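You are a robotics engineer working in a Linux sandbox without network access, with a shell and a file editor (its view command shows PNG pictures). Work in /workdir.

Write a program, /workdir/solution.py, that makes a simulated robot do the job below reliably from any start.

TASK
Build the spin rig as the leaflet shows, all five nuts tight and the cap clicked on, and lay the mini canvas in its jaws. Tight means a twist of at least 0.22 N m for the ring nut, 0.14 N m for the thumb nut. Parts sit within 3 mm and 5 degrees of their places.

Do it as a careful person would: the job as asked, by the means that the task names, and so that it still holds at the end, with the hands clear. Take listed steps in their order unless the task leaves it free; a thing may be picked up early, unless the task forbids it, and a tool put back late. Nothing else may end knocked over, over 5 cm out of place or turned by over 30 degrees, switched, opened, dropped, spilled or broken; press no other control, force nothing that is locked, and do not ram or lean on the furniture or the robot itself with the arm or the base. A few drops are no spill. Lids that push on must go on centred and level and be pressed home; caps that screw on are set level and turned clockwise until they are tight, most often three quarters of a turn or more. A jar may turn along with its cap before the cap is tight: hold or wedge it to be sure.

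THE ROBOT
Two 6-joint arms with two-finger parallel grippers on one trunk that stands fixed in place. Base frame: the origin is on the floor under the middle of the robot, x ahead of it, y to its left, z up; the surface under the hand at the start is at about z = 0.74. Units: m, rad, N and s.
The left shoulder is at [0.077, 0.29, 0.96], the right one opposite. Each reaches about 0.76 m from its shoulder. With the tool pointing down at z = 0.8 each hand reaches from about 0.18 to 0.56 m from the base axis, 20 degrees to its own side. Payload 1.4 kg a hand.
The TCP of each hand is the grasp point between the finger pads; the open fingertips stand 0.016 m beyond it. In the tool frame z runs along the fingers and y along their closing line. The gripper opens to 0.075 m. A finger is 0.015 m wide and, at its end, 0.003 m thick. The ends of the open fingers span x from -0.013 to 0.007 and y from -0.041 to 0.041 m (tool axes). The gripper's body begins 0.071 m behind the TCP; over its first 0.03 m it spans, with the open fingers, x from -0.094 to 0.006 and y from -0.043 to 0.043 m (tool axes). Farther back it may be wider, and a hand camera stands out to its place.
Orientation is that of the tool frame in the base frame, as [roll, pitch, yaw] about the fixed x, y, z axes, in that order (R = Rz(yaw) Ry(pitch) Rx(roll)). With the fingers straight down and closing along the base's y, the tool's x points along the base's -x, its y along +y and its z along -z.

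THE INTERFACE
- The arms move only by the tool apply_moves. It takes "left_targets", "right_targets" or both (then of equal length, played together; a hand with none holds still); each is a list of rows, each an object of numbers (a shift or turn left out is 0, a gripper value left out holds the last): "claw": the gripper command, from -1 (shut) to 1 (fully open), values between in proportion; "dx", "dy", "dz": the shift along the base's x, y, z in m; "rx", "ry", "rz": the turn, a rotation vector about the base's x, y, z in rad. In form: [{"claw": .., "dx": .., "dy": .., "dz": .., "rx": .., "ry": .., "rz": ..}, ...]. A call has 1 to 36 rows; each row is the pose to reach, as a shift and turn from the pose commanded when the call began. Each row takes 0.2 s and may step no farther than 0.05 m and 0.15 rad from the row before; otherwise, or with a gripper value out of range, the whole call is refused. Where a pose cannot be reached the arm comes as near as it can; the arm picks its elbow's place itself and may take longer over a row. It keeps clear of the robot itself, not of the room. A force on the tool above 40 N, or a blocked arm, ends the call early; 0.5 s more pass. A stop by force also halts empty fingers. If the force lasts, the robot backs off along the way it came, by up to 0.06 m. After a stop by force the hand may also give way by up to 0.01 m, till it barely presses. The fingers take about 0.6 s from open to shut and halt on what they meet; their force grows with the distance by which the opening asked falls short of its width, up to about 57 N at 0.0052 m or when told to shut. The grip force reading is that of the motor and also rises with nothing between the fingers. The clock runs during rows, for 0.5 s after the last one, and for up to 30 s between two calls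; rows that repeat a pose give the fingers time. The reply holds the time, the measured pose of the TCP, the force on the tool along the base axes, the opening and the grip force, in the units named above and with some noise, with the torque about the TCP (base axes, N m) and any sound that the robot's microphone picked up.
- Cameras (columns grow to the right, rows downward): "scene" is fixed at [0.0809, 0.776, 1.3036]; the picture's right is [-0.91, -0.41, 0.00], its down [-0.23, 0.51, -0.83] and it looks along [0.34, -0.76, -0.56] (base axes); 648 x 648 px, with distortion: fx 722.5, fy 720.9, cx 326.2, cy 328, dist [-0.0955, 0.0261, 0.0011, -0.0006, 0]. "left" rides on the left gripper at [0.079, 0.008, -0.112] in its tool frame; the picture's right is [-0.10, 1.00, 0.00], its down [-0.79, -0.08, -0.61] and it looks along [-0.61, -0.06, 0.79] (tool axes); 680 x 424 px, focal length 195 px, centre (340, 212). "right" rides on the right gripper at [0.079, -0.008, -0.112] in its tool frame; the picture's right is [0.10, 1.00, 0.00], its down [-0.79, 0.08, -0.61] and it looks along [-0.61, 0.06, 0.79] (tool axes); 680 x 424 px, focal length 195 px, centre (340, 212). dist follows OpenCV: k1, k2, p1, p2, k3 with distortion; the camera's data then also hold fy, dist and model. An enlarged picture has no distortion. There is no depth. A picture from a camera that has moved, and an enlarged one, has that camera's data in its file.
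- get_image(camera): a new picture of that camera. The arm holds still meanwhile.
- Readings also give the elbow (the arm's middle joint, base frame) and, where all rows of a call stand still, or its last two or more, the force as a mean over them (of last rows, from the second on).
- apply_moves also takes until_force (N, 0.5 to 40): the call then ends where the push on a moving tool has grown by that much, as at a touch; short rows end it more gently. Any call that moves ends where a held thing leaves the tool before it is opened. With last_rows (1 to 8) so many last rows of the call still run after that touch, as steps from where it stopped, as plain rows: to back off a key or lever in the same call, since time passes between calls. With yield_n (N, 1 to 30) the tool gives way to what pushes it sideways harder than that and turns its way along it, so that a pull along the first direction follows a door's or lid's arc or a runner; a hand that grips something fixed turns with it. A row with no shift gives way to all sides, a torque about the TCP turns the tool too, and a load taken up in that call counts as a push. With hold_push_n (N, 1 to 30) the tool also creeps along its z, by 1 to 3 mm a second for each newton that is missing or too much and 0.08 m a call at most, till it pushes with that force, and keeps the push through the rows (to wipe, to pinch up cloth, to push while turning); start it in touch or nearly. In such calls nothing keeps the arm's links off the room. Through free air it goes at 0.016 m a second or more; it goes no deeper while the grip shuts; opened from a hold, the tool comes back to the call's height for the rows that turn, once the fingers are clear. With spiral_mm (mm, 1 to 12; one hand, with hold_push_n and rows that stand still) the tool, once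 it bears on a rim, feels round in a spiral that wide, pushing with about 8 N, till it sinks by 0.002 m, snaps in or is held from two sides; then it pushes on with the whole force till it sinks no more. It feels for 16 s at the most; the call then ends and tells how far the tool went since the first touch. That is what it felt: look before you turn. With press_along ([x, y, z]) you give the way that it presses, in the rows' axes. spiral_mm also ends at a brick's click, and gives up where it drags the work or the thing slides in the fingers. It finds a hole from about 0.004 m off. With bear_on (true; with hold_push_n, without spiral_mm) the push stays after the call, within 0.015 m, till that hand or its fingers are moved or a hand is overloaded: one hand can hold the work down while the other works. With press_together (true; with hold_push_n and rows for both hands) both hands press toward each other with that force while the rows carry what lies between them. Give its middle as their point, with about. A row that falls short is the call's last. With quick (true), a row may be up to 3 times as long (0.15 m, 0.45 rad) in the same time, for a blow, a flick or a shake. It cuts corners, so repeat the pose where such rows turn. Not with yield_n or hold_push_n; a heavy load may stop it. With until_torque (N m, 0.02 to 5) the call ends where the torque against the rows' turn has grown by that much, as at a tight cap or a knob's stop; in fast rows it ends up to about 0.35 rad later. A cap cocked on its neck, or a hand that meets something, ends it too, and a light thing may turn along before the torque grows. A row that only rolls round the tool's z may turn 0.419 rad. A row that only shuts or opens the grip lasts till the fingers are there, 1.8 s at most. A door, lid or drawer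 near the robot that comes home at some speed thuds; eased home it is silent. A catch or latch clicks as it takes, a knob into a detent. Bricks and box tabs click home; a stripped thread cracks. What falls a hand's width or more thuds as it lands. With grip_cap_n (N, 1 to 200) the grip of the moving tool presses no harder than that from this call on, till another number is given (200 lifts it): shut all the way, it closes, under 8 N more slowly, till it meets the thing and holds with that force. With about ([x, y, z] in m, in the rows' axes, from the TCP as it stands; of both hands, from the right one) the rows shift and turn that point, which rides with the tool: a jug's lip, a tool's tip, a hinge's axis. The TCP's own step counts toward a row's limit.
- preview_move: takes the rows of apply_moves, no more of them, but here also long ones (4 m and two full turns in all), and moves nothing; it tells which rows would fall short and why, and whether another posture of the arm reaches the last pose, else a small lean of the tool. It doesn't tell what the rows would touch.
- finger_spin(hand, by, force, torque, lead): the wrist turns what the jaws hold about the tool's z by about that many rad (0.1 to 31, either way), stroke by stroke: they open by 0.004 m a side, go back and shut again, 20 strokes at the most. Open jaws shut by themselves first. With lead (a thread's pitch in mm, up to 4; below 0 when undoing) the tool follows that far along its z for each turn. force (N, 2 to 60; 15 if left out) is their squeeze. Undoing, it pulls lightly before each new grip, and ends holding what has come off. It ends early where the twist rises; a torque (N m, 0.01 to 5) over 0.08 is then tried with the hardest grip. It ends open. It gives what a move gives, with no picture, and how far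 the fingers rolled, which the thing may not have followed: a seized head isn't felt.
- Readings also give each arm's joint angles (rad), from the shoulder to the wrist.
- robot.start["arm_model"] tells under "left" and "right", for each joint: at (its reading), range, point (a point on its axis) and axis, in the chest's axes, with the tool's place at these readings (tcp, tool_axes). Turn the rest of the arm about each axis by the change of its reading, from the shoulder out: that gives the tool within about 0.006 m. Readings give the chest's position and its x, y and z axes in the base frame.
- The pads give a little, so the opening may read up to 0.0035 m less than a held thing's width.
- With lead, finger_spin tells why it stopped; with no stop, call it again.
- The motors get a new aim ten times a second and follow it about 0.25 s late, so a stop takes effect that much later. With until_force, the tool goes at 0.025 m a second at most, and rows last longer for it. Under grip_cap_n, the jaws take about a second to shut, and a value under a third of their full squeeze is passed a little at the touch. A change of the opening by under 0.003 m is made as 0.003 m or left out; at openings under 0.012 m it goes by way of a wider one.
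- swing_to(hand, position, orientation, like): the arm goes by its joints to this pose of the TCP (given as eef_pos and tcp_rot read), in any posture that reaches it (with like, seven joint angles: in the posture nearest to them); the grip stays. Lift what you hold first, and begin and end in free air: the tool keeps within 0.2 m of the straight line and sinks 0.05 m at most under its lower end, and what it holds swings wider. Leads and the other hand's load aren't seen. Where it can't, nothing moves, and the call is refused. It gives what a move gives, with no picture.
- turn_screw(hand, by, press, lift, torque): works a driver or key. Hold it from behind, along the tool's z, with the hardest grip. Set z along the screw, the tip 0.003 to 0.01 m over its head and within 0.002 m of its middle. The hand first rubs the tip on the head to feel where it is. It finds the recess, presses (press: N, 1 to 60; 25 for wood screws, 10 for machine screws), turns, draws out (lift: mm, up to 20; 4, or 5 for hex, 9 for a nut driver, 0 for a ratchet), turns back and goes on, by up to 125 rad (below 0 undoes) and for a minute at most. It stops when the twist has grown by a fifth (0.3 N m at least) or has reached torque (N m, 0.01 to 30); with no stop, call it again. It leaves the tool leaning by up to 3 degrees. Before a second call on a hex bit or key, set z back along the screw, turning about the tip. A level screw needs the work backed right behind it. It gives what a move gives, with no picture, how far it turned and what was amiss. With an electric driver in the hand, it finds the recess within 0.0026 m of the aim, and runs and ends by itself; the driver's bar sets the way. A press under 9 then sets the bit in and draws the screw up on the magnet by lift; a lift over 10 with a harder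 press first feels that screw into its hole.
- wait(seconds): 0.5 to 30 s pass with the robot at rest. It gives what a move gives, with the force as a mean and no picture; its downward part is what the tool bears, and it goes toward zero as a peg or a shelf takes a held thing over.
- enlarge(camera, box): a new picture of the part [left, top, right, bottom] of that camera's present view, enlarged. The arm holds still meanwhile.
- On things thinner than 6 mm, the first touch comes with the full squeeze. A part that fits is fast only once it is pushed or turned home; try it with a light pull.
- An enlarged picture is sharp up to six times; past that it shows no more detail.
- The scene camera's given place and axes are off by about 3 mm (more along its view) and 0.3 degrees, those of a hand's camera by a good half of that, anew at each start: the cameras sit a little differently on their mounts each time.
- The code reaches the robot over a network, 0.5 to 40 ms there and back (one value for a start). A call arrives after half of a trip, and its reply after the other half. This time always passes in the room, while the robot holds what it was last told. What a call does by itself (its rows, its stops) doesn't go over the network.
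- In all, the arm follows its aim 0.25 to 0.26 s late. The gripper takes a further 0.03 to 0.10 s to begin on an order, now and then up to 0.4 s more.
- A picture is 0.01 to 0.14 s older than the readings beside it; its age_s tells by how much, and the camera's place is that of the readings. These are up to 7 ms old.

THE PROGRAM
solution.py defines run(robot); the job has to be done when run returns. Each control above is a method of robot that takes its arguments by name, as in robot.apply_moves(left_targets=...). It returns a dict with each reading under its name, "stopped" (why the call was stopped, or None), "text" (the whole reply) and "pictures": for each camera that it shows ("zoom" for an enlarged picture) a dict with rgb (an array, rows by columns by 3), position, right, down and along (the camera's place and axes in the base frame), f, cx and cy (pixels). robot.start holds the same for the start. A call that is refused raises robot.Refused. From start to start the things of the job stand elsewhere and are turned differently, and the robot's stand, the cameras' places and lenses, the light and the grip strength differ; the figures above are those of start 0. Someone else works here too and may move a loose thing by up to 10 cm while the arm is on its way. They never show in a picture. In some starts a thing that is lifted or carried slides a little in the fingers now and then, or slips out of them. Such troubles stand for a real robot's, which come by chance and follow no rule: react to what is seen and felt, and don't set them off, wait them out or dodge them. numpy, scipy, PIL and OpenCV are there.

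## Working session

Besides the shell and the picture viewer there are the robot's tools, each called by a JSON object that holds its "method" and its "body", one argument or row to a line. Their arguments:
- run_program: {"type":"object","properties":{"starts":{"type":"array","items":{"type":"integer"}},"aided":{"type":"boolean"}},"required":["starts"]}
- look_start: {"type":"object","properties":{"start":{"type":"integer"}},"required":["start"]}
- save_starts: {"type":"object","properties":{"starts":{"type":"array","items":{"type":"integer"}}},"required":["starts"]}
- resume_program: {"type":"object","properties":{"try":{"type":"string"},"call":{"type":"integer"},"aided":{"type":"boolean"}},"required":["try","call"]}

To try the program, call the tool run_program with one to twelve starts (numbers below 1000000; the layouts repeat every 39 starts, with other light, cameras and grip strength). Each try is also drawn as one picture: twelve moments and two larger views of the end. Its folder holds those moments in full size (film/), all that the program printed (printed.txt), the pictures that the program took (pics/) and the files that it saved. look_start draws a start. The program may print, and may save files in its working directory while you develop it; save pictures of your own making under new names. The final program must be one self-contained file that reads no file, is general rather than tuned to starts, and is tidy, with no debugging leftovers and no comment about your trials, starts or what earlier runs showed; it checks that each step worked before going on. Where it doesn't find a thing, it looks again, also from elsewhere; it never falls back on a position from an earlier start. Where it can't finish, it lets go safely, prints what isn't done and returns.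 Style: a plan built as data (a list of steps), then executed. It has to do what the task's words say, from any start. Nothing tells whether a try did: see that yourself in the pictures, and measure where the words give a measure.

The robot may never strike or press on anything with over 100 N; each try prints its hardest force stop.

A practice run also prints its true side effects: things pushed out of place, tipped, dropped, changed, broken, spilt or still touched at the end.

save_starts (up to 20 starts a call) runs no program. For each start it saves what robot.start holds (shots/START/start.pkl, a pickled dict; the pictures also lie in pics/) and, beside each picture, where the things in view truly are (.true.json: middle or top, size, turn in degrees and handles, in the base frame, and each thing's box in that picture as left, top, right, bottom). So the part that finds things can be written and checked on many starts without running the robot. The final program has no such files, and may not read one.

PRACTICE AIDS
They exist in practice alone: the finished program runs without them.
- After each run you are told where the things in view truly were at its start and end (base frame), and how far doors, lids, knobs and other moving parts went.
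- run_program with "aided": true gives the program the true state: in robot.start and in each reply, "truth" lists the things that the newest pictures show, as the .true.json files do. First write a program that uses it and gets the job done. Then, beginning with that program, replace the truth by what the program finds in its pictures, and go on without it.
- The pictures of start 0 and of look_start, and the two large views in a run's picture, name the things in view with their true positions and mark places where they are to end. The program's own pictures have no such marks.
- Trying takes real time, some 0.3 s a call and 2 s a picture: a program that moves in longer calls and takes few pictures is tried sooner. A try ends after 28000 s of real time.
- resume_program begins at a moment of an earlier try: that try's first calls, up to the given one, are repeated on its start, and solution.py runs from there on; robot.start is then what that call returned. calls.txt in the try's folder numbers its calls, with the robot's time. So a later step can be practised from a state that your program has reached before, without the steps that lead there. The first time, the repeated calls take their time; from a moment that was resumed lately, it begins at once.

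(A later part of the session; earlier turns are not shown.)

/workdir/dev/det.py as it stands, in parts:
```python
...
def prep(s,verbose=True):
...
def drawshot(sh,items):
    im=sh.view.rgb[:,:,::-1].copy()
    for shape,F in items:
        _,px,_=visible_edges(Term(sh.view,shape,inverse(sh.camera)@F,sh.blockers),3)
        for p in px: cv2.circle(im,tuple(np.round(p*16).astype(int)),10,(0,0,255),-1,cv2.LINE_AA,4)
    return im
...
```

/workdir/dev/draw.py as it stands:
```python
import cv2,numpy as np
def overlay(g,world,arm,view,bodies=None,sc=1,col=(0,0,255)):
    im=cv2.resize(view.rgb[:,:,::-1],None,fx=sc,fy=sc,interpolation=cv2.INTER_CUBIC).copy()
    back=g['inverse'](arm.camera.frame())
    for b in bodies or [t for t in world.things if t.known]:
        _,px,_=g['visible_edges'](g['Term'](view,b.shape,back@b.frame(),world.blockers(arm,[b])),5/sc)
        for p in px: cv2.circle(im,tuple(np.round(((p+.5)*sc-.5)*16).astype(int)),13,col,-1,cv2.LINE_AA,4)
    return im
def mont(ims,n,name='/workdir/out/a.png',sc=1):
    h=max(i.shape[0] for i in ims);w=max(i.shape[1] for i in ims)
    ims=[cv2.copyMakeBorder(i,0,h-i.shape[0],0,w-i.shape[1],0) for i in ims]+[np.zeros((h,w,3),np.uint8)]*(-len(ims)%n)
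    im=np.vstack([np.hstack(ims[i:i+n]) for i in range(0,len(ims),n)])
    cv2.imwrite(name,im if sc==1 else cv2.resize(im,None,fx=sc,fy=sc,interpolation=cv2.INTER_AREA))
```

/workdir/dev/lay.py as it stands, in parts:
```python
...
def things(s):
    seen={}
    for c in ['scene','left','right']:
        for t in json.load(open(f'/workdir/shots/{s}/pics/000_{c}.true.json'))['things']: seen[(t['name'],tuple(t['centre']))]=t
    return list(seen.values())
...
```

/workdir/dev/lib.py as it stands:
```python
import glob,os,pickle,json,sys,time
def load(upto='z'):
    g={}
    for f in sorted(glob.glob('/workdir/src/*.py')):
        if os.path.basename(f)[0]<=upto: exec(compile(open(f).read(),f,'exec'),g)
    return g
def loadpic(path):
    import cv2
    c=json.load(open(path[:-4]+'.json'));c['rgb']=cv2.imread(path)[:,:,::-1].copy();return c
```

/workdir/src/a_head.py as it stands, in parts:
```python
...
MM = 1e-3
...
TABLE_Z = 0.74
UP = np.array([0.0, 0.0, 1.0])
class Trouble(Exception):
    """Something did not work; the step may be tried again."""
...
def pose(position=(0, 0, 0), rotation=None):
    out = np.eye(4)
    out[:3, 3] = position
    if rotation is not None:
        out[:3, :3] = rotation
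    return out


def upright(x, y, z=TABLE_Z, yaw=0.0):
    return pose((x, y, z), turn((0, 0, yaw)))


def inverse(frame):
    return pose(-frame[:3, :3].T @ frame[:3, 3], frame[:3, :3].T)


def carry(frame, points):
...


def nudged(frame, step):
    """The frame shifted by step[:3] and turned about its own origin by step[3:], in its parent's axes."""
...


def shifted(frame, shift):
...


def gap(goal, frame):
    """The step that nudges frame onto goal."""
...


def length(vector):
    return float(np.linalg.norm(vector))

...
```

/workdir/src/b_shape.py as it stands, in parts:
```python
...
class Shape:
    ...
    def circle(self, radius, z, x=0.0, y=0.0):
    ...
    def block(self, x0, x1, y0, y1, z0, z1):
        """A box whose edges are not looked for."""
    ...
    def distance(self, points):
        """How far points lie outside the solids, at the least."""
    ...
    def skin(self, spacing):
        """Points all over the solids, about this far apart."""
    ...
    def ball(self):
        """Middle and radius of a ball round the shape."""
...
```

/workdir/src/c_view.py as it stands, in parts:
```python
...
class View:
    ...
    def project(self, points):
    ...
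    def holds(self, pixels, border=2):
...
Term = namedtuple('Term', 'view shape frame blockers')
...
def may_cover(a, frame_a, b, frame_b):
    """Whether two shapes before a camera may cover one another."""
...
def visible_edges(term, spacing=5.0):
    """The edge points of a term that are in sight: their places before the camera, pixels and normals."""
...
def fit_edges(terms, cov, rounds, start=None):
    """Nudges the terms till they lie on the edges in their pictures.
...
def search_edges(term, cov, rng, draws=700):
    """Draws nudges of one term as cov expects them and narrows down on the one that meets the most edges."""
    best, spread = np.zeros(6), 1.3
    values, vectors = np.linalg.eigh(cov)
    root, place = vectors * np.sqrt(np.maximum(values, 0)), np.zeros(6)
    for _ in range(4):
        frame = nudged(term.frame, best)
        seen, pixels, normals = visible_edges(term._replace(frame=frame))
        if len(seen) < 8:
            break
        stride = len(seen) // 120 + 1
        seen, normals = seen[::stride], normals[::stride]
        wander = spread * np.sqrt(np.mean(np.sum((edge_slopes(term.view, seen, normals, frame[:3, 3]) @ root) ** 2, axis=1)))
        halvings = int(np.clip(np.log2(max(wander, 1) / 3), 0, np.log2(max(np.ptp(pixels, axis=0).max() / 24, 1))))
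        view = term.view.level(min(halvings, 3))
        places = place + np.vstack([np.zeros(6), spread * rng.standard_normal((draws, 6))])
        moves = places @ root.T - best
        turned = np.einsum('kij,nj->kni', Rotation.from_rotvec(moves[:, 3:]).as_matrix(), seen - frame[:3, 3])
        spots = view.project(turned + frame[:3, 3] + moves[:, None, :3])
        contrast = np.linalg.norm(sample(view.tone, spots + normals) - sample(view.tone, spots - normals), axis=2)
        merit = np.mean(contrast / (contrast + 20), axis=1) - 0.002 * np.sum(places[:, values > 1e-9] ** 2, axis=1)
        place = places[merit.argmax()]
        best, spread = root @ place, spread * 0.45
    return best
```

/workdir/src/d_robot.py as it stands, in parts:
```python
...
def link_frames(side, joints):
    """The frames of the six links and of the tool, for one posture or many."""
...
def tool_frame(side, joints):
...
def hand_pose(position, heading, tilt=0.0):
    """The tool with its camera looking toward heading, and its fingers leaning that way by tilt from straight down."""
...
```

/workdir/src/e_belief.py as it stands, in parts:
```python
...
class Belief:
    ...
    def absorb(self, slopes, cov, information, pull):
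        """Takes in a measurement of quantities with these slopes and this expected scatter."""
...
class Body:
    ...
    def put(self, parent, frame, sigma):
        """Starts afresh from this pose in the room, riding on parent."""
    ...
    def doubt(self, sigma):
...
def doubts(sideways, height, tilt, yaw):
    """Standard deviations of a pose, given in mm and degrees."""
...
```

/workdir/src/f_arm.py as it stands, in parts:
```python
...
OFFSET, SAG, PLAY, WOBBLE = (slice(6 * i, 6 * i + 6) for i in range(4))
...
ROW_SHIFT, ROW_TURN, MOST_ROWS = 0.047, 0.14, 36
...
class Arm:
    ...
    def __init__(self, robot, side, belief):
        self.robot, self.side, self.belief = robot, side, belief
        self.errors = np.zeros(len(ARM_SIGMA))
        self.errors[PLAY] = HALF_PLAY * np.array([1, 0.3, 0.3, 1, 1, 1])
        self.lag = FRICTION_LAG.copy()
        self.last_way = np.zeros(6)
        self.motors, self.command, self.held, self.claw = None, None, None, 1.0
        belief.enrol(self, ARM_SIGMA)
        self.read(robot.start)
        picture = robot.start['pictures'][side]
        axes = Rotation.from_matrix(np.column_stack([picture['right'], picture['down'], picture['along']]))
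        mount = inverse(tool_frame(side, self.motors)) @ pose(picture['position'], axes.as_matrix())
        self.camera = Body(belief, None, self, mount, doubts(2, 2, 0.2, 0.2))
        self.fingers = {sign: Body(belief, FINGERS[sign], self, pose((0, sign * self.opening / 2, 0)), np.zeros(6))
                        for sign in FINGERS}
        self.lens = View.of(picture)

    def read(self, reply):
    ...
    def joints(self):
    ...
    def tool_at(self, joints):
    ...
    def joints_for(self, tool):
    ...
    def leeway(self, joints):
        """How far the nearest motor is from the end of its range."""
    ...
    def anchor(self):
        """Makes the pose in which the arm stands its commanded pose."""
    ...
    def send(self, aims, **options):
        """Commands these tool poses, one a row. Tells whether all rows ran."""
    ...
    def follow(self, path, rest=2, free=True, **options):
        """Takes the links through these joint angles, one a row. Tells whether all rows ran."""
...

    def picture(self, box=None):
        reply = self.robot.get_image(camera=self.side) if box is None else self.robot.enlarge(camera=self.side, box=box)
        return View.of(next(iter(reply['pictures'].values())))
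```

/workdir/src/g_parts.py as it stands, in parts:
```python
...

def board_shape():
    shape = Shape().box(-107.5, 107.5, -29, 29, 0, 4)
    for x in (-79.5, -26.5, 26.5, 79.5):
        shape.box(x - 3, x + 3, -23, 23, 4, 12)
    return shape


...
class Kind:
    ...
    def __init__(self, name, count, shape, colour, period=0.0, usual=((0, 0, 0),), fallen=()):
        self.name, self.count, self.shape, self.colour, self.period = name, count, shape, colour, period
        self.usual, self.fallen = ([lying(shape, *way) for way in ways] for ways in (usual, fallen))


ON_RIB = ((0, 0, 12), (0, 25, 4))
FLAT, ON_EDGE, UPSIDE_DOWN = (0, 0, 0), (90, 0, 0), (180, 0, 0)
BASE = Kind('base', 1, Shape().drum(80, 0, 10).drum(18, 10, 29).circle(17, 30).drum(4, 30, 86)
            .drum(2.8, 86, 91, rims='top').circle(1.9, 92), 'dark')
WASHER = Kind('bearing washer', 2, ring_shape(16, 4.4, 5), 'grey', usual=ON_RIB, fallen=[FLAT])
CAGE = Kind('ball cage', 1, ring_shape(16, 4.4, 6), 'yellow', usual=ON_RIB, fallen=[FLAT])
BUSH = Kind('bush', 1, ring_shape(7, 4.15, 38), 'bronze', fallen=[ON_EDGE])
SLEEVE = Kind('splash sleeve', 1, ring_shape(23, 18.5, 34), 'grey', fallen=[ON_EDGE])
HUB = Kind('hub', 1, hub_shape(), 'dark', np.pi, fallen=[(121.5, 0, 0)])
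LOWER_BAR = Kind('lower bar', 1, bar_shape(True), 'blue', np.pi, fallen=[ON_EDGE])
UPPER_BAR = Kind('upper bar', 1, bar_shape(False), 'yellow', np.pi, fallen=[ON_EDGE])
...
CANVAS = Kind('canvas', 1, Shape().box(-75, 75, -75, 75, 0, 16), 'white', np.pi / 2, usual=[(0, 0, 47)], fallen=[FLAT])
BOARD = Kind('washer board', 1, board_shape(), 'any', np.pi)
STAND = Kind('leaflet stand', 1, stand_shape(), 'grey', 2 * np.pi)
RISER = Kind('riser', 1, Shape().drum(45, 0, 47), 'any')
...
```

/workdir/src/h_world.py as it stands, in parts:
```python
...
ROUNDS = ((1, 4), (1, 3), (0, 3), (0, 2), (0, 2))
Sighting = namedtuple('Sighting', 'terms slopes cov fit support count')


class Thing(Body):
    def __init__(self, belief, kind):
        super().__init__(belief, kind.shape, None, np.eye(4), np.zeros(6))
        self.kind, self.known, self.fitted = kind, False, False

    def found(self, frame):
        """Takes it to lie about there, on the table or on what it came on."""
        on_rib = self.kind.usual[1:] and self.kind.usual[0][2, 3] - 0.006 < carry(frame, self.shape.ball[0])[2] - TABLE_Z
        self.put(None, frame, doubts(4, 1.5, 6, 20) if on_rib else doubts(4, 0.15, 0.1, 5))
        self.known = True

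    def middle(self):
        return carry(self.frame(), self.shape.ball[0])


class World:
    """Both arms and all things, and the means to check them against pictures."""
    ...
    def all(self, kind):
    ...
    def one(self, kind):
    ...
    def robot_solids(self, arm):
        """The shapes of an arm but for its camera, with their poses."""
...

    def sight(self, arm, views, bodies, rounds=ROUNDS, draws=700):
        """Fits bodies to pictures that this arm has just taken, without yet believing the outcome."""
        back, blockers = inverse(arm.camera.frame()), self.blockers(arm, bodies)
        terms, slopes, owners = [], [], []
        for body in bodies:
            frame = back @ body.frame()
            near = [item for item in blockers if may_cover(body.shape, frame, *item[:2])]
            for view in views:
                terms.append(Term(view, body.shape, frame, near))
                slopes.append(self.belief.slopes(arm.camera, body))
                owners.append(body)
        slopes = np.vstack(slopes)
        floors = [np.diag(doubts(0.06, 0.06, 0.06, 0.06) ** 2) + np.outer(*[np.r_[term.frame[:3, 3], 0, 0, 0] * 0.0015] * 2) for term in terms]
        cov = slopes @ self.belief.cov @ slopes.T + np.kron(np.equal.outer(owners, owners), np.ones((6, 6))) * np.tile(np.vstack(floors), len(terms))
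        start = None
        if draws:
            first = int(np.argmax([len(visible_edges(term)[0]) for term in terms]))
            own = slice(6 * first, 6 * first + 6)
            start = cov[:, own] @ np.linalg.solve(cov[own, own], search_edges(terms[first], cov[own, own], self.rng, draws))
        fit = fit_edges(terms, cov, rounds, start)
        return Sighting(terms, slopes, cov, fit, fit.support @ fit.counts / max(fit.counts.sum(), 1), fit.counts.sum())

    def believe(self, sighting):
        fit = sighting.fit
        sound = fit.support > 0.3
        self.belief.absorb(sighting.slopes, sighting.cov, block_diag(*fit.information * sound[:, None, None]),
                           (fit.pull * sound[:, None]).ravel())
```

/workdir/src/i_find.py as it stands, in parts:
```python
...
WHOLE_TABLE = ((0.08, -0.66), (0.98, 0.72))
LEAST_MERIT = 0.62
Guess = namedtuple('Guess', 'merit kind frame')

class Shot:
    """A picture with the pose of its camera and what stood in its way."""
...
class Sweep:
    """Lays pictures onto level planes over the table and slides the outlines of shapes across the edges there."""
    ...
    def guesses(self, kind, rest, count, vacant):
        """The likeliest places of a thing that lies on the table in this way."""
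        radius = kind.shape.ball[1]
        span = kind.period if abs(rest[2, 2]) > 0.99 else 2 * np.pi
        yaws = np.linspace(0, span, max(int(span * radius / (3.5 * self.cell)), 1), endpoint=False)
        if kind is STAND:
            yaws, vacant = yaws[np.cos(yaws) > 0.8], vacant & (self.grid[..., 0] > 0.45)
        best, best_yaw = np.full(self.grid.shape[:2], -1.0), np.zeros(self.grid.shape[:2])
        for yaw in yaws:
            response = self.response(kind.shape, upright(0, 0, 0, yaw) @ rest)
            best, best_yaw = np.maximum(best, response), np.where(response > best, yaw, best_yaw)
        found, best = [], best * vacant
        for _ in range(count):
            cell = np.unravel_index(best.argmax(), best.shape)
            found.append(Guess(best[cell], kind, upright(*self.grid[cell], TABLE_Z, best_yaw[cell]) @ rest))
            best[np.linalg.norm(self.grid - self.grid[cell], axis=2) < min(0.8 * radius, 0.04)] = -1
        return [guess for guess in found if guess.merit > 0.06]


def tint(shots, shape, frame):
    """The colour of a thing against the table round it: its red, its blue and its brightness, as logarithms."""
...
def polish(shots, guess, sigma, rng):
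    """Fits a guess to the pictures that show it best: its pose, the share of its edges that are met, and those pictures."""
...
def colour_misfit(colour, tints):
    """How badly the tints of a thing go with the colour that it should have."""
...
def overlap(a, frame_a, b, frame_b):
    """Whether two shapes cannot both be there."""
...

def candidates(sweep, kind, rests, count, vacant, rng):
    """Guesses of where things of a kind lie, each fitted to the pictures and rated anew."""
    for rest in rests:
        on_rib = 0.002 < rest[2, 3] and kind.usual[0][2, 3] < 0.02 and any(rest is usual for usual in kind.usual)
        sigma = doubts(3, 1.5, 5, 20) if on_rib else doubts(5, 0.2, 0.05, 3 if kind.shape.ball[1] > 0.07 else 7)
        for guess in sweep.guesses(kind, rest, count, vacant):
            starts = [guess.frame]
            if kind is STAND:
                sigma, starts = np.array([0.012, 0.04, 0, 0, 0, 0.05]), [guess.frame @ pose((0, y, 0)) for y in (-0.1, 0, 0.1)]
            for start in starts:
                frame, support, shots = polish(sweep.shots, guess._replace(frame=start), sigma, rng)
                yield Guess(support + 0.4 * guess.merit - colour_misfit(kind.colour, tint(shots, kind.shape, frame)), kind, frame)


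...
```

```bash
cd /workdir; python - <<'E'
import cv2,numpy as np,sys
sys.path.insert(0,'dev')
from draw import mont
def c(s,i):
    im=cv2.imread(f'out/det{s}.png');return im[i//3*424:i//3*424+300,i%3*680:i%3*680+680]
mont([c(1,5),c(1,1),c(6,5),c(9,3),c(11,2),c(11,3)],2,sc=1.3)
E
```

```text
(no output)
```

View /workdir/out/a.png

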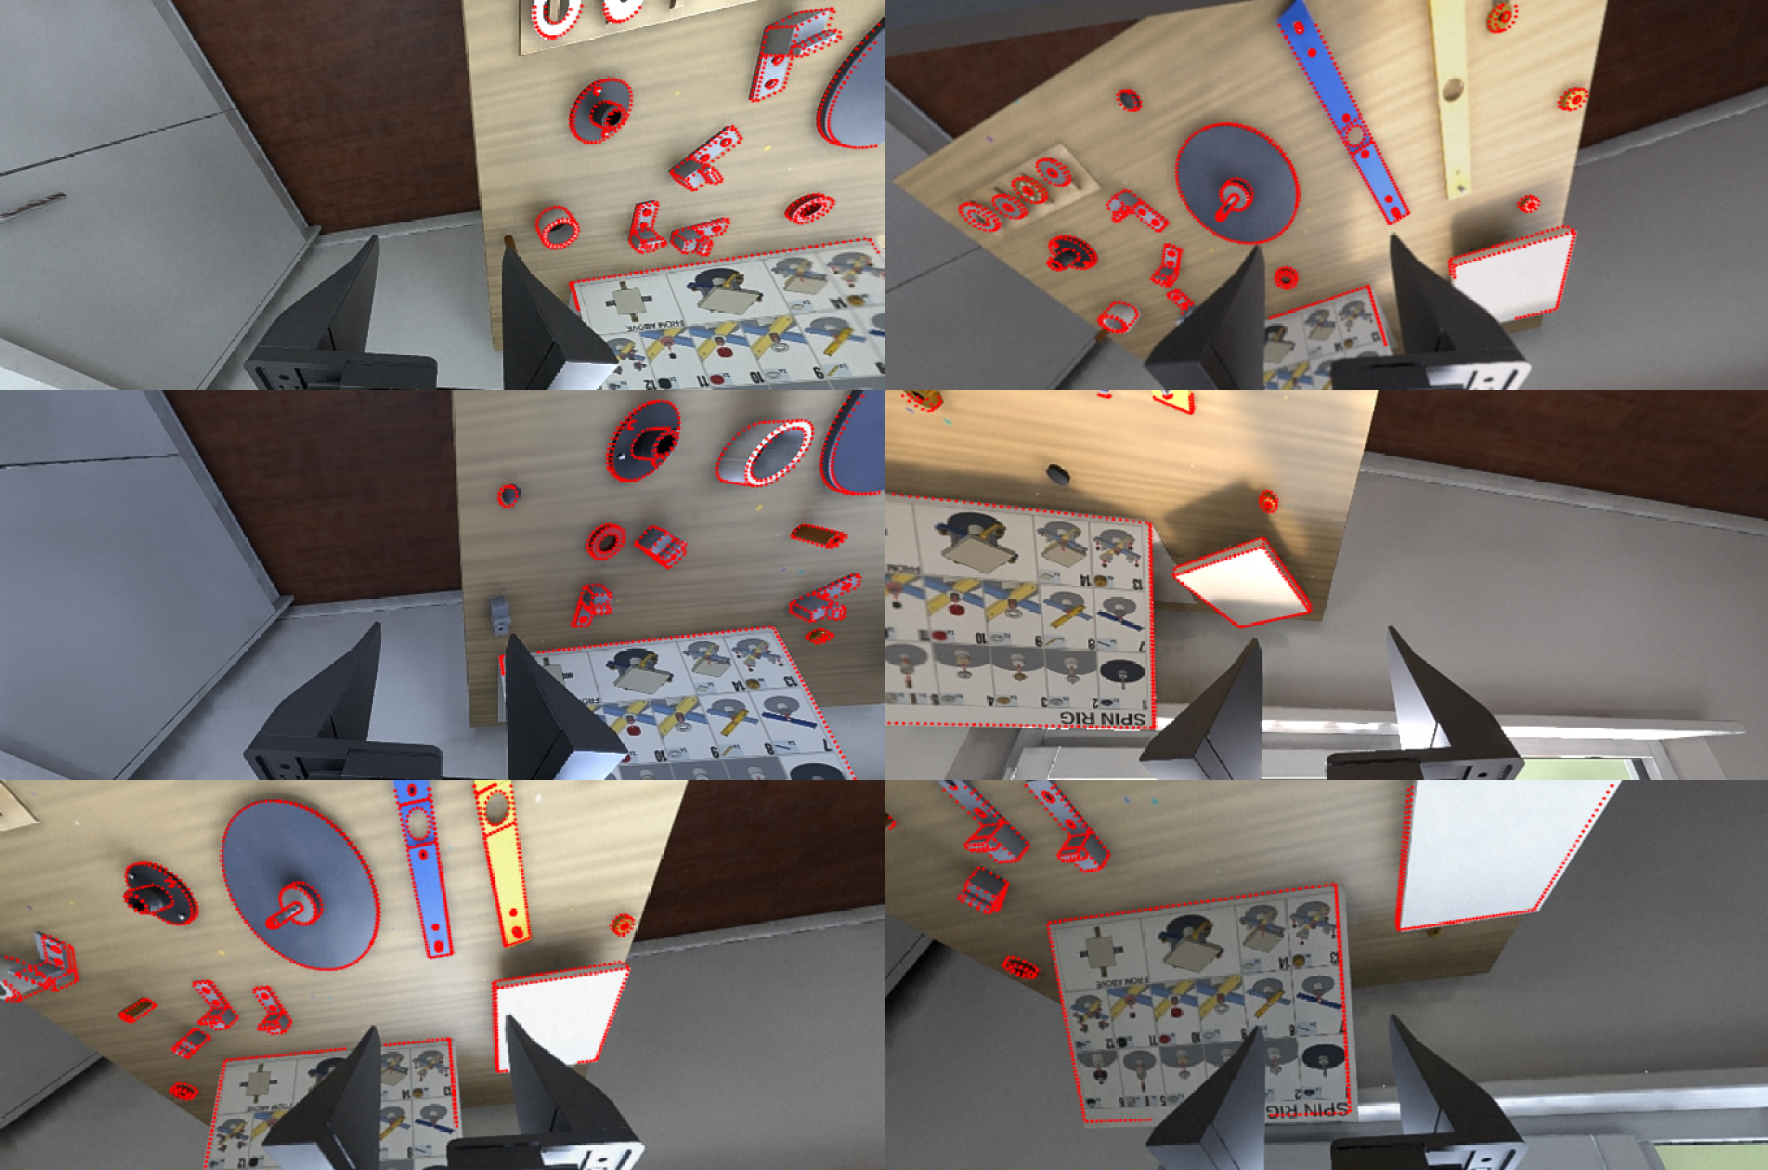

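```bash
cd /workdir; export OMP_NUM_THREADS=1 OPENBLAS_NUM_THREADS=1
python - <<'E'
p='src/i_find.py';s=open(p).read()
a=s.index("def candidates(")
s=s[:a]+'''def candidates(sweep, kind, rests, vacant, rng):
    """Guesses of where things of a kind lie, each fitted to the pictures and rated anew."""
    for rest in rests:
        for guess in sweep.guesses(kind, rest, kind.count + 4, vacant):
            starts, sigma = [guess.frame], kind.doubts_at(guess.frame, 5)
            if kind is STAND:
                starts, sigma = [guess.frame @ pose((0, y, 0)) for y in (-0.1, 0, 0.1)], np.array([0.012, 0.04, 0, 0, 0, 0.05])
            for start in starts:
                frame, support, shots = polish(sweep.shots, guess._replace(frame=start), sigma, rng)
                yield Guess(support + 0.4 * guess.merit - colour_misfit(kind.colour, tint(shots, kind.shape, frame)), kind, frame)


def census(world, shots, wanted, area=WHOLE_TABLE, fallen=False, least=0.75):
    """Looks in the shots for the wanted things, the large ones first, and takes the likeliest places for theirs."""
    for cell, large in ((0.006, True), (0.002, False)):
        sweep, progress = Sweep(shots, cell, area), True
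        while progress:
            missing = [thing for thing in wanted if not thing.known and (thing.shape.ball[1] > 0.07) == large]
            vacant, guesses, progress = sweep.vacant([thing for thing in world.things if thing.known]), [], False
            for kind in dict.fromkeys(thing.kind for thing in missing):
                guesses += candidates(sweep, kind, kind.usual + kind.fallen * fallen, vacant, world.rng)
            for merit, kind, frame in sorted(guesses, key=lambda guess: -guess.merit):
                thing = next((thing for thing in missing if thing.kind is kind and not thing.known), None)
                if thing and merit > least and not any(overlap(kind.shape, frame, other.shape, other.frame())
                                                       for other in world.things if other.known and other.kind is not BOARD):
                    thing.found(frame)
                    progress = True


def find_supports(world, shots):
    """Finds the board by the washers that lie on it, and takes the riser to be under the canvas."""
    board, riser, canvas = world.one(BOARD), world.one(RISER), world.one(CANVAS)
    if canvas.known and not riser.known:
        riser.found(upright(*canvas.frame()[:2, 3]))
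    places = np.array([thing.middle()[:2] for thing in world.things if thing.known and thing.kind.on_rib(thing.frame())])
    if not board.known and len(places):
        sweep = Sweep(shots, 0.003, (places.min(axis=0) - 0.2, places.max(axis=0) + 0.2))
        near = np.linalg.norm(sweep.grid - np.median(places, axis=0), axis=2) < 0.09

        def rating(guess):
            on_board = carry(inverse(guess.frame), np.c_[places, np.zeros(len(places))])
            return guess.merit + 0.2 * np.sum((np.abs(on_board[:, :1] - RIBS * MM).min(axis=1) < 0.014) & (np.abs(on_board[:, 1]) < 0.025))
        board.found(max(candidates(sweep, BOARD, BOARD.usual, near, world.rng), key=rating).frame)
'''
s=s.replace("LEAST_MERIT = 0.62\n","")
open(p,'w').write(s)
p='src/g_parts.py';s=open(p).read()
s=s.replace("def board_shape():","RIBS = np.array([-79.5, -26.5, 26.5, 79.5])\n\n\ndef board_shape():").replace("for x in (-79.5, -26.5, 26.5, 79.5):","for x in RIBS:")
s=s.replace('''for ways in (usual, fallen))
''','''for ways in (usual, fallen))

    def on_rib(self, frame):
        return len(self.usual) > 1 and abs(carry(frame, self.shape.ball[0])[2] - TABLE_Z - 0.014) < 0.006

    def doubts_at(self, frame, sideways):
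        """How well the pose of a thing is known that was found lying so."""
        if self.on_rib(frame):
            return doubts(sideways, 1.5, 6, 20)
        if abs(frame[2, 2]) < 0.99:
            return doubts(sideways, 0.5, 2, 10)
        return doubts(sideways, 0.15, 0.1, 3 if self.shape.ball[1] > 0.07 else 7)
''')
open(p,'w').write(s)
p='src/h_world.py';s=open(p).read()
a=s.index("        on_rib = self.kind.usual[1:]");b=s.index("        self.known = True")
s=s[:a]+"        self.put(None, frame, self.kind.doubts_at(frame, 5))\n"+s[b:]
open(p,'w').write(s)
E
cat > dev/det2.py <<'E'
from det import *
ims=[]
for s in map(int,sys.argv[1:]):
    w,shots=prep(s,False);print('=====',s);t0=time.time();TT=things(s)
    census(w,shots,[t for t in w.things if t.kind not in(BOARD,RISER)]);find_supports(w,shots);o=[]
    print('%.0fs'%(time.time()-t0),[t.kind.name for t in w.things if not t.known])
    b=w.one(BOARD);print(np.array([carry(inverse(b.frame()),t.middle())*1000 for t in w.things if t.known and len(t.kind.usual)>1]).round(0).tolist())
    sh=max(shots,key=lambda sh:len(visible_edges(Term(sh.view,b.shape,inverse(sh.camera)@b.frame(),sh.blockers))[0]))
    ims.append(drawshot(sh,[(b.shape,b.frame())])[:260])
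mont(ims,3,f'out/b{sys.argv[1]}.png')
E
(python dev/det2.py 0 1 6 > out/1.txt 2>&1 & python dev/det2.py 9 11 14 > out/2.txt 2>&1; wait); cat out/1.txt out/2.txt | grep -v "^first\|^base"; python -c "
import cv2,numpy as np;cv2.imwrite('out/a.png',np.vstack([cv2.imread('out/b0.png'),cv2.imread('out/b9.png')]))"
```

```text
===== 0
20s ['leaflet stand']
[[-81.0, 1.0, 12.0], [24.0, 1.0, 14.0], [78.0, 1.0, 14.0], [-28.0, 14.0, 13.0]]
===== 1
19s []
[[-92.0, -2.0, 14.0], [14.0, 0.0, 14.0], [-36.0, -6.0, 13.0], [66.0, 5.0, 14.0]]
===== 6
24s ['jaw']
[[-80.0, 1.0, 14.0], [33.0, 16.0, 15.0], [-23.0, 13.0, 14.0], [88.0, 7.0, 14.0]]
===== 9
19s []
[[-79.0, -0.0, 13.0], [18.0, -6.0, 15.0], [89.0, 4.0, 13.0], [-26.0, 1.0, 13.0]]
===== 11
19s ['thumb nut']
[[-84.0, -1.0, 16.0], [23.0, -1.0, 16.0], [73.0, 18.0, 14.0], [-26.0, 6.0, 13.0]]
===== 14
20s []
[[-82.0, -0.0, 12.0], [23.0, -2.0, 15.0], [-27.0, -1.0, 15.0], [75.0, -10.0, 14.0]]
```

View /workdir/out/a.png

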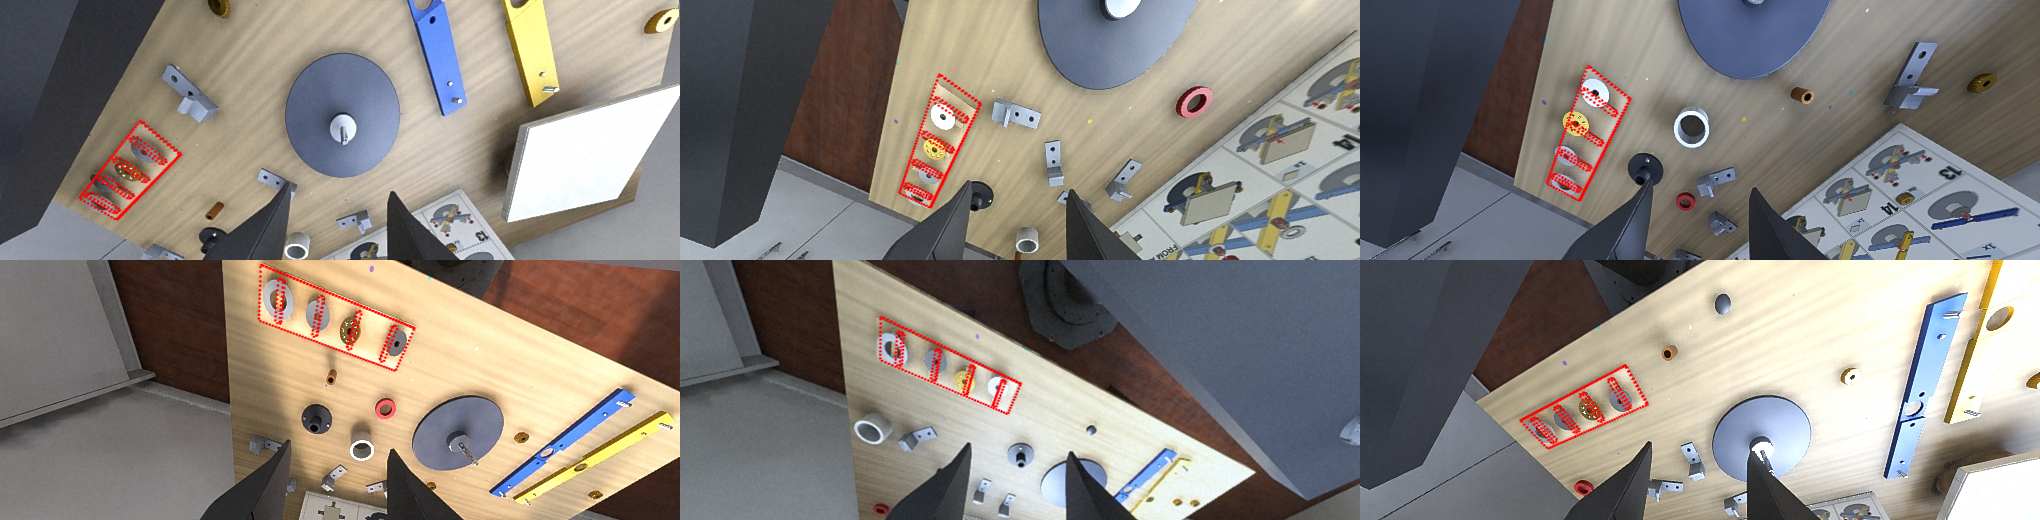

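```bash
cd /workdir; export OMP_NUM_THREADS=1 OPENBLAS_NUM_THREADS=1
sed -i 's/vacant & (self.grid\[..., 0\] > 0.45)/vacant \& (self.grid[..., 0] > 0.45) \& (np.abs(self.grid[..., 1]) < 0.33)/' src/i_find.py
python - <<'E'
p='src/h_world.py';s=open(p).read()
a=s.index("    def sight(self")
s=s[:a]+'''    def sight(self, arm, views, bodies, rounds=ROUNDS, draws=700):
        """Fits bodies to pictures that this arm has just taken, without yet believing the outcome."""
        back, blockers = inverse(arm.camera.frame()), self.blockers(arm, bodies)
        terms, slopes, owners = [], [], []
        for body in bodies:
            frame = back @ body.frame()
            near = [item for item in blockers if may_cover(body.shape, frame, *item[:2])]
            terms += [Term(view, body.shape, frame, near) for view in views]
            slopes += [self.belief.slopes(arm.camera, body)] * len(views)
            owners += [body] * len(views)
        slopes = np.vstack(slopes)
        cov = slopes @ self.belief.cov @ slopes.T + block_diag(*[
            np.tile(shape_doubt(term), (len(views), len(views))) for term in terms[::len(views)]])
        fit = fit_edges(terms, cov, rounds, search_all(terms, cov, len(views), self.rng, draws) if draws else None)
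        counts = fit.counts.reshape(len(bodies), -1).sum(axis=1)
        support = (fit.support * fit.counts).reshape(len(bodies), -1).sum(axis=1) / np.maximum(counts, 1)
        return Sighting(terms, slopes, cov, fit, dict(zip(bodies, support)), dict(zip(bodies, counts)))

    def believe(self, sighting, least=SEEN):
        """Takes in the fits of those bodies that were well seen, and tells which these are."""
        seen = [body for body, support in sighting.support.items() if support > least and sighting.count[body] >= 12]
        sound = np.repeat([body in seen for body in sighting.support], len(sighting.terms) // len(sighting.support))
        self.belief.absorb(sighting.slopes, sighting.cov, block_diag(*sighting.fit.information * sound[:, None, None]),
                           (sighting.fit.pull * sound[:, None]).ravel())
        return seen
'''
s=s.replace("Sighting = namedtuple","SEEN = 0.5\nSighting = namedtuple")
s=s.replace('''class Thing(Body):''','''def shape_doubt(term):
    """How far a fit may be off because edges are blurred and the shape is not quite true, mostly along the line of sight."""
    along = np.r_[term.frame[:3, 3], 0, 0, 0] * (0.001 + 0.04 * MM / term.shape.ball[1])
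    return np.diag(doubts(0.06, 0.06, 0.1, 0.1) ** 2) + np.outer(along, along)


class Thing(Body):''')
open(p,'w').write(s)
p='src/c_view.py';s=open(p).read()
s=s.replace('''        halvings = int(np.clip(np.log2(max(wander''','''        if wander < 1.0:
            break
        halvings = int(np.clip(np.log2(max(wander''')
s+='''

def search_all(terms, cov, stride, rng, draws):
    """Searches for one body after the other, each narrowing down the next. stride terms in a row show the same body."""
    start, counts = np.zeros(len(cov)), np.reshape([len(visible_edges(term)[0]) for term in terms], (-1, stride))
    for body in np.argsort(-counts.max(axis=1)):
        index = body * stride + counts[body].argmax()
        own, frames = slice(6 * index, 6 * index + 6), [nudged(term.frame, step) for term, step in zip(terms, start.reshape(-1, 6))]
        others = [(terms[i].shape, frames[i], 0.0) for i in range(0, len(terms), stride) if i != body * stride
                  and may_cover(terms[i].shape, frames[i], terms[index].shape, frames[index])]
        term = terms[index]._replace(frame=frames[index], blockers=terms[index].blockers + others)
        if counts[body].max() >= 12:
            gain = cov[:, own] @ np.linalg.inv(cov[own, own] + np.diag(doubts(0.02, 0.02, 0.02, 0.02) ** 2))
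            start = start + gain @ search_edges(term, cov[own, own], rng, draws)
            cov = cov - 0.93 * gain @ cov[own]
    return start
'''
open(p,'w').write(s)
# doubts is needed by the view section
p='src/e_belief.py';s=open(p).read();a=s.index("\n\ndef doubts");d=s[a:];open(p,'w').write(s[:a])
open('src/a_head.py','a').write(d)
E
cat > src/j_move.py <<'E'
# ---------------------------------------------------------------- moving without touching anything

AMPLE = 0.04
PARK = {'left': hand_pose((0.24, 0.47, 0.98), 0.5), 'right': hand_pose((0.24, -0.47, 0.98), -0.5)}
Mover = namedtuple('Mover', 'shape frames spacing margin')


def hand_movers(arm, joints, opening):
    """The solids of an arm in many postures, with how finely they are checked and how much room they want."""
    frames = link_frames(arm.side, joints)
    tools = arm.tool_at(joints)
    movers = [Mover(ARM_LINKS[link], frames[:, link], 0.025, 0.008) for link in (2, 3)]
    movers += [Mover(PALM, tools, 0.012, 0.003), Mover(CAMERA_STALK, tools, 0.012, 0.006)]
    for sign in FINGERS:
        fingers = tools @ pose((0, sign * opening / 2, 0))
        movers += [Mover(FINGERS[sign], fingers, 0.004, 0.0), Mover(FINGER_ROOTS[sign], fingers, 0.012, 0.003)]
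    return movers


def obstacles(world, arm, but=()):
    """All that this arm must keep clear of, but for the things named and what it holds."""
    other = world.other(arm)
    solids = [(thing.shape, thing.frame(), 0.008 if thing.kind is STAND else 0.0) for thing in world.things
              if thing.known and thing not in but and not thing.rides_on(arm)]
    solids += [(shape, frame, 0.012) for shape, frame in world.robot_solids(other) + [(CAMERA_STALK, other.frame())]]
    return solids + [(PLATFORM, np.eye(4), 0.005)]


def room(movers, solids, floor=True):
    """For each posture the least room, beyond the margins, between the movers and the solids or the table."""
    least = np.full(len(movers[0].frames), AMPLE)
    middles = np.array([carry(frame, shape.ball[0]) for shape, frame, _ in solids])
    radii = np.array([shape.ball[1] + margin for shape, _, margin in solids])
    for shape, frames, spacing, margin in movers:
        points, (middle, radius) = shape.skin(spacing), shape.ball
        if floor:
            least = np.minimum(least, (frames[:, 2, :3] @ points.T).min(axis=1) + frames[:, 2, 3] - TABLE_Z - margin)
        centres = frames[:, :3, :3] @ middle + frames[:, :3, 3]
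        apart = np.linalg.norm(centres[:, None] - middles, axis=2) - radii - radius - margin
        for index in np.flatnonzero((apart < least[:, None]).any(axis=0)):
            solid, frame, extra = solids[index]
            back = inverse(frame)
            near = (solid.distance(carry(back, centres)) - radius - margin - extra < least) & (least > -0.002)
            if near.any():
                local = back @ frames[near]
                spots = points @ local[:, :3, :3].transpose(0, 2, 1) + local[:, None, :3, 3]
                close = np.linalg.norm(spots - solid.ball[0], axis=2) < solid.ball[1] + AMPLE
                distances = np.full(close.shape, np.inf)
                distances[close] = solid.distance(spots[close])
                least[near] = np.minimum(least[near], distances.min(axis=1) - margin - extra)
    return least


def room_on_way(world, arm, joints):
    movers = hand_movers(arm, joints, arm.opening)
    if arm.held:
        movers.append(Mover(arm.held.shape, arm.tool_at(joints) @ arm.held.local, 0.006, 0.0))
    return room(movers, obstacles(world, arm))


def stride(arm, start, end):
    """How many full rows lie between two postures."""
    tools = tool_frame(arm.side, np.linspace(start, end, 5))
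    steps = np.array([gap(b, a) for a, b in zip(tools, tools[1:])])
    return 4 * max(np.linalg.norm(steps[:, :3], axis=1).max() / ROW_SHIFT, np.linalg.norm(steps[:, 3:], axis=1).max() / ROW_TURN)


def eased(count):
    """Shares of a way in count steps that start and end gently."""
    even = np.linspace(0, 1, count + 1)[1:]
    return 0.5 * even + 0.25 * (1 - np.cos(np.pi * even))


def route(world, arm, goal):
    """Postures between which the arm can go straight, by its joints, from where it is to goal."""
    ends = np.array([arm.joints(), goal])
    wanted = np.minimum(0.015, 0.8 * room_on_way(world, arm, ends) - 0.001)
    low, high = JOINT_LOW + arm.errors[OFFSET] + 0.03, JOINT_HIGH + arm.errors[OFFSET] - 0.03
    for attempt in range(160):
        vias = []
        if attempt:
            tools = arm.tool_at(ends)
            level = max(tools[:, 2, 3]) + world.rng.uniform(0, min(0.02 * attempt, 0.16))
            vias = np.array([arm.joints_for(shifted(tool, (level - tool[2, 3]) * UP)) for tool in tools])
            wander = world.rng.normal(0, max(attempt - 12, 0) * 0.006, 6)
            vias = list(np.clip([vias[0], vias.mean(axis=0) + wander, vias[1]] if attempt > 12 else vias, low, high))
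        corners = [ends[0]] + vias + [goal]
        way = np.vstack([np.linspace(a, b, int(3 * stride(arm, a, b)) + 2) for a, b in zip(corners, corners[1:])])
        from_ends = np.linalg.norm(arm.tool_at(way)[:, None, :3, 3] - arm.tool_at(ends)[:, :3, 3], axis=2)
        if (room_on_way(world, arm, way) >= np.minimum((wanted + 0.2 * from_ends).min(axis=1), 0.015)).all():
            return corners
    raise Trouble('no free way for the %s arm' % arm.side)


def checked(arm, done):
    """Raises Trouble unless a move ran to its end with its load still in the fingers."""
    if arm.held and arm.opening < arm.grip_width - 0.0025:
        thing, arm.held = arm.held, None
        thing.lose()
        raise Trouble('the %s slipped out of the fingers' % thing.kind.name)
    if not done:
        raise Trouble('the %s arm was stopped on its way' % arm.side)


def travel(world, arm, goal):
    """Takes the arm to these joint angles through free air."""
    if np.abs(goal - arm.joints()).max() > 0.004:
        corners = route(world, arm, goal)
        path = [a + np.outer(eased(int(1.5 * stride(arm, a, b)) + 2), b - a) for a, b in zip(corners, corners[1:])]
        checked(arm, arm.follow(np.vstack(path)))
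        if arm.held:
            arm.held.doubt(doubts(0.3, 0.3, 0.7, 0.3))


def line_to(arm, tool, pace):
    """Joint angles for a straight move of the tool, at most pace far a row."""
    start = arm.frame()
    step = gap(tool, start)
    count = int(1.3 * max(length(step[:3]) / pace, length(step[3:]) / (8 * pace))) + 1
    return arm.joints_for(np.array([nudged(start, share * step) for share in eased(count)]))


def glide(arm, tool, pace=0.015, **options):
    """Takes the tool straight to this pose."""
    checked(arm, arm.follow(line_to(arm, tool, pace), **options))


def backed(tools, distance):
    return tools @ pose((0, 0, -distance))


def raised(tools, distance):
    return pose(distance * UP) @ tools


def park(world, arm):
    travel(world, arm, arm.joints_for(PARK[arm.side]))
E
python - <<'E'
p='/workdir/src/h_world.py';s=open(p).read()
s=s.replace('''    def middle(self):''','''    def lose(self):
        """Keeps where it was last seen as the place to search from."""
        self.put(None, self.frame(), np.zeros(6))
        self.known = self.fitted = False

    def rides_on(self, carrier):
        return self.parent is carrier or (isinstance(self.parent, Thing) and self.parent.rides_on(carrier))

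    def middle(self):''')
open(p,'w').write(s)
p='/workdir/src/f_arm.py';s=open(p).read()
s=s.replace('''    def picture(self, box=None):''','''    def open_to(self, opening):
        self.claw = float(np.clip(2 * opening / FULL_OPENING - 1, -1, 1))
        self.work_fingers()

    def shut(self, force):
        self.claw = -1.0
        self.work_fingers(grip_cap_n=force)
        self.grip_width = self.opening

    def work_fingers(self, **options):
        if self.command is None:
            self.anchor()
        self.send([self.command], **options)

    def picture(self, box=None):''')
s=s.replace("self.motors, self.command, self.held, self.claw = None, None, None, 1.0","self.motors, self.command, self.held, self.claw, self.grip_width = None, None, None, 1.0, 0.0")
open(p,'w').write(s)
E
cat > src/k_look.py <<'E'
# ---------------------------------------------------------------- looking

# Where the left hand looks from: position, heading, tilt. The right hand's places are mirrored.
VIEWPOINTS = (
    (((0.36, -0.03, 0.93), 0.8, 0), ((0.33, 0.16, 0.93), -1.7, 0), ((0.30, 0.12, 0.98), -0.5, 0),
     ((0.30, 0.30, 0.98), 0, 0), ((0.45, 0.28, 0.97), 0, 0.1), ((0.42, 0.42, 0.97), -0.9, 0.3)),
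    (((0.56, 0.28, 1.0), 0, 0.5), ((0.52, 0.48, 0.97), 0.2, 0.3), ((0.33, 0.50, 0.96), 0.3, 0), ((0.50, 0.05, 1.0), -0.2, 0.2)),
    (((0.58, 0.22, 0.97), 1.2, 0.3), ((0.56, 0.46, 0.96), -1.1, 0.2), ((0.27, 0.33, 0.93), 1.6, 0), ((0.30, 0.0, 0.93), -1.2, 0)))
FINGER_BOX = [270, 160, 410, 247]


def box_round(arm, points):
    """The part of the camera's view that shows these points."""
    lens = arm.lens
    pixels = np.clip(lens.project(carry(inverse(arm.camera.frame()), points)), 0, (lens.width, lens.height))
    low, high = pixels.min(axis=0), pixels.max(axis=0)
    size = np.array([lens.width, lens.height]) * np.clip(((high - low) / (lens.width, lens.height)).max(), 1 / 5.5, 1)
    corner = np.clip((low + high - size) / 2, 0, (lens.width, lens.height) - size)
    return [int(value) for value in (*corner, *(corner + size))]


def close_up(arm, point, radius):
    """An enlarged picture of a ball in the room."""
    return arm.picture(box_round(arm, point + radius * np.vstack([arm.camera.frame()[:3, :2].T, -arm.camera.frame()[:3, :2].T])))


def shoot(world, arm, view):
    return Shot(view, arm.camera.frame(), world.blockers(arm, [thing for thing in world.things if thing.parent is None]))


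def in_sight(world, arm, view, things, most):
    """Those of the things that this view should show well."""
    back, blockers = inverse(arm.camera.frame()), world.blockers(arm, things)
    counts = {}
    for thing in things:
        frame = back @ thing.frame()
        if frame[2, 3] > 0.05 and view.holds(view.project(carry(frame, thing.shape.ball[0])), 8):
            near = [item for item in blockers if may_cover(thing.shape, frame, *item[:2])]
            counts[thing] = len(visible_edges(Term(view, thing.shape, frame, near))[0])
    return [thing for thing in sorted(counts, key=lambda thing: -counts[thing])[:most] if counts[thing] >= 20]


def take_bearings(world, arm):
    """Takes a wide picture, learns from the things in it where the camera stands, and returns it as a shot."""
    view = arm.picture()
    things = in_sight(world, arm, view, [thing for thing in world.things if thing.known and thing.kind is not STAND
                                         and not thing.rides_on(arm)], 8)
    if things:
        world.believe(world.sight(arm, [view], things, draws=1200), 0.6)
    return shoot(world, arm, view)


def find_camera(world, arm):
    """Learns how the camera sits on the hand from where it sees the open fingers."""
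    world.believe(world.sight(arm, [arm.picture(FINGER_BOX)], list(arm.fingers.values()),
                              ((2, 6), (2, 3), (1, 3), (0, 3), (0, 2)), draws=0))


def find_base(world, arm):
    """Finds the base with an arm whose errors are not known yet."""
    base, shot, best = world.one(BASE), shoot(world, arm, arm.picture()), (0.65, None)
    for guess in Sweep([shot], 0.008).guesses(BASE, np.eye(4), 3, True):
        base.put(None, guess.frame, doubts(20, 0.1, 0.05, 0))
        sighting = world.sight(arm, [shot.view], [base], draws=1500)
        if sighting.count[base] > 40 and sighting.support[base] > best[0]:
            best = sighting.support[base], guess.frame
    if best[1] is not None:
        base.put(None, best[1], doubts(20, 0.1, 0.05, 0))
        base.known = bool(world.believe(world.sight(arm, [shot.view], [base], draws=1500)))


def tour(world, viewpoints):
    """Shots of the table from these places, taken by one arm after the other."""
    shots = []
    for arm, sign in zip(world.arms, (1, -1)):
        for (x, y, z), heading, tilt in viewpoints:
            goal = arm.joints_for(hand_pose((x, sign * y, z), sign * heading, tilt))
            if arm.leeway(goal) > 0.02 and room_on_way(world, arm, goal[None])[0] > 0.015:
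                travel(world, arm, goal)
                if not any(thing.known for thing in world.things):
                    find_base(world, arm)
                if any(thing.known for thing in world.things):
                    shots.append(take_bearings(world, arm))
        park(world, arm)
    return shots


def survey(world, needed):
    """Looks over the table, from more and more places, till the needed things are found."""
    shots = []
    for stage, viewpoints in enumerate(VIEWPOINTS):
        shots += tour(world, viewpoints)
        wanted = [thing for thing in world.things if thing.kind not in (BOARD, RISER)]
        census(world, shots, wanted)
        if stage:
            census(world, shots, wanted, fallen=True, least=0.75 if stage < len(VIEWPOINTS) - 1 else 0.65)
        find_supports(world, shots)
        if all(thing.known for thing in needed):
            return
E
cat > dev/hooks.py <<'E'
"""development hooks: log + overlays + checkpoints"""
import os
os.environ['OMP_NUM_THREADS']=os.environ['OPENBLAS_NUM_THREADS']='1'
import sys,time,pickle,types,glob
import numpy as np,cv2
cv2.setNumThreads(1)
np.set_printoptions(suppress=True,linewidth=200,precision=1)
def module():
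    m=types.ModuleType('sol');sys.modules['sol']=m
    for f in sorted(glob.glob('/workdir/src/*.py')): exec(compile(open(f).read(),f,'exec'),m.__dict__)
    return m
class Rob:
    """counts calls and logs odd replies"""
    def __init__(s,r,log,n=0): s.r,s.start,s.Refused,s.n,s.t,s.log,s.last=r,r.start,r.Refused,n,0,log,None
    def __getattr__(s,k):
        f=getattr(s.r,k)
        def g(**a):
            rep=f(**a);s.n+=1;s.t=rep.get('time_s',s.t);s.last=rep
            if rep.get('stopped') or 'out of reach' in rep['text'] or 'sound' in rep['text'].lower() or k in('finger_spin',) or 'hold_push_n' in a:
                s.log('  !',k,{x:v for x,v in a.items() if 'targets' not in x},' | '.join(l for l in rep['text'].splitlines() if not l.startswith(('left_','right_','chest','time_s')))[:600])
            return rep
        return g
def install(m,robot,n=0):
    f=open('log.txt','a',buffering=1);os.makedirs('ov',exist_ok=True)
    def log(*a): print('[%d %.0fs c%.0f]'%(R.n,R.t,time.process_time()),*a,file=f)
    R=Rob(robot,log,n);m.LOG=log
    sight=m.World.sight
    def sight2(w,arm,views,bodies,*a,**k):
        sg=sight(w,arm,views,bodies,*a,**k);nv=len(views);st=sg.fit.steps
        nm=lambda b:b.kind.name.split()[-1] if hasattr(b,'kind') else 'fing'
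        log('  see',arm.side[0],' '.join('%s:%.2f/%d:%.1f'%(nm(b),sg.support[b],sg.count[b],1000*m.length(st[i*nv,:3])) for i,b in enumerate(bodies)))
        ims=[];fr=[m.nudged(t.frame,s) for t,s in zip(sg.terms,st)]
        for j,v in enumerate(views):
            im=v.rgb[:,:,::-1].copy()
            for i in range(j,len(sg.terms),nv):
                t=sg.terms[i];oth=[(sg.terms[o].shape,fr[o],-.00015) for o in range(j,len(sg.terms),nv) if o!=i]
                for p in m.visible_edges(m.Term(v,t.shape,fr[i],t.blockers+oth),7)[1]: cv2.circle(im,tuple(np.round(p*16).astype(int)),12,(0,0,255) if sg.fit.support[i]>.5 else (255,0,255),-1,cv2.LINE_AA,4)
            ims.append(im)
        cv2.imwrite('ov/%04d.jpg'%R.n,np.hstack([cv2.resize(i,(round(i.shape[1]*424/i.shape[0]),424)) for i in ims]),[1,88])
        return sg
    m.World.sight=sight2
    return R
class P(pickle.Pickler):
    def persistent_id(s,o): return s.ids.get(id(o))
class U(pickle.Unpickler):
    def persistent_load(s,k): return s.objs[k]
def shared(m,R):
    o={'robot':R}
    for k,v in m.__dict__.items():
        if isinstance(v,m.Kind): o[k]=v;o[k+'.shape']=v.shape
    for s in m.FINGERS: o['F%d'%s]=m.FINGERS[s]
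    return o
def save(m,w,tag,extra=None):
    R=w.robot;p=P(open('state_%s.pkl'%tag,'wb'));p.ids={id(v):k for k,v in shared(m,R).items()};p.dump((w,R.n,extra));m.LOG('SAVED',tag)
def restore(m,R,path):
    u=U(open(path,'rb'));u.objs=shared(m,R);w,n,extra=u.load();R.n=n;return w,extra
E
cat > solution.py <<'E'
import sys; sys.path.insert(0,'/workdir/dev')
import hooks,traceback
m=hooks.module();globals().update({k:v for k,v in m.__dict__.items() if not k.startswith('__')})
def run(robot):
    R=hooks.install(m,robot);w=World(R)
    try:
        for a in w.arms: park(w,a);find_camera(w,a)
        survey(w,w.things)
        hooks.save(m,w,'survey')
        for t in w.things: m.LOG(t.kind.name,t.known,t.middle()*1000)
        print([t.kind.name for t in w.things if not t.known],R.n,R.t)
    except Exception: print(traceback.format_exc()[-900:])
E
python -c "
import solution"; cat runs/014_start0/calls.txt | head -8
```

```text
1 0.8 s swing_to
2 4.3 s apply_moves
3 5.0 s swing_to
4 8.6 s apply_moves
5 12.3 s apply_moves
6 12.3 s get_image
7 12.3 s enlarge
8 12.3 s enlarge
```

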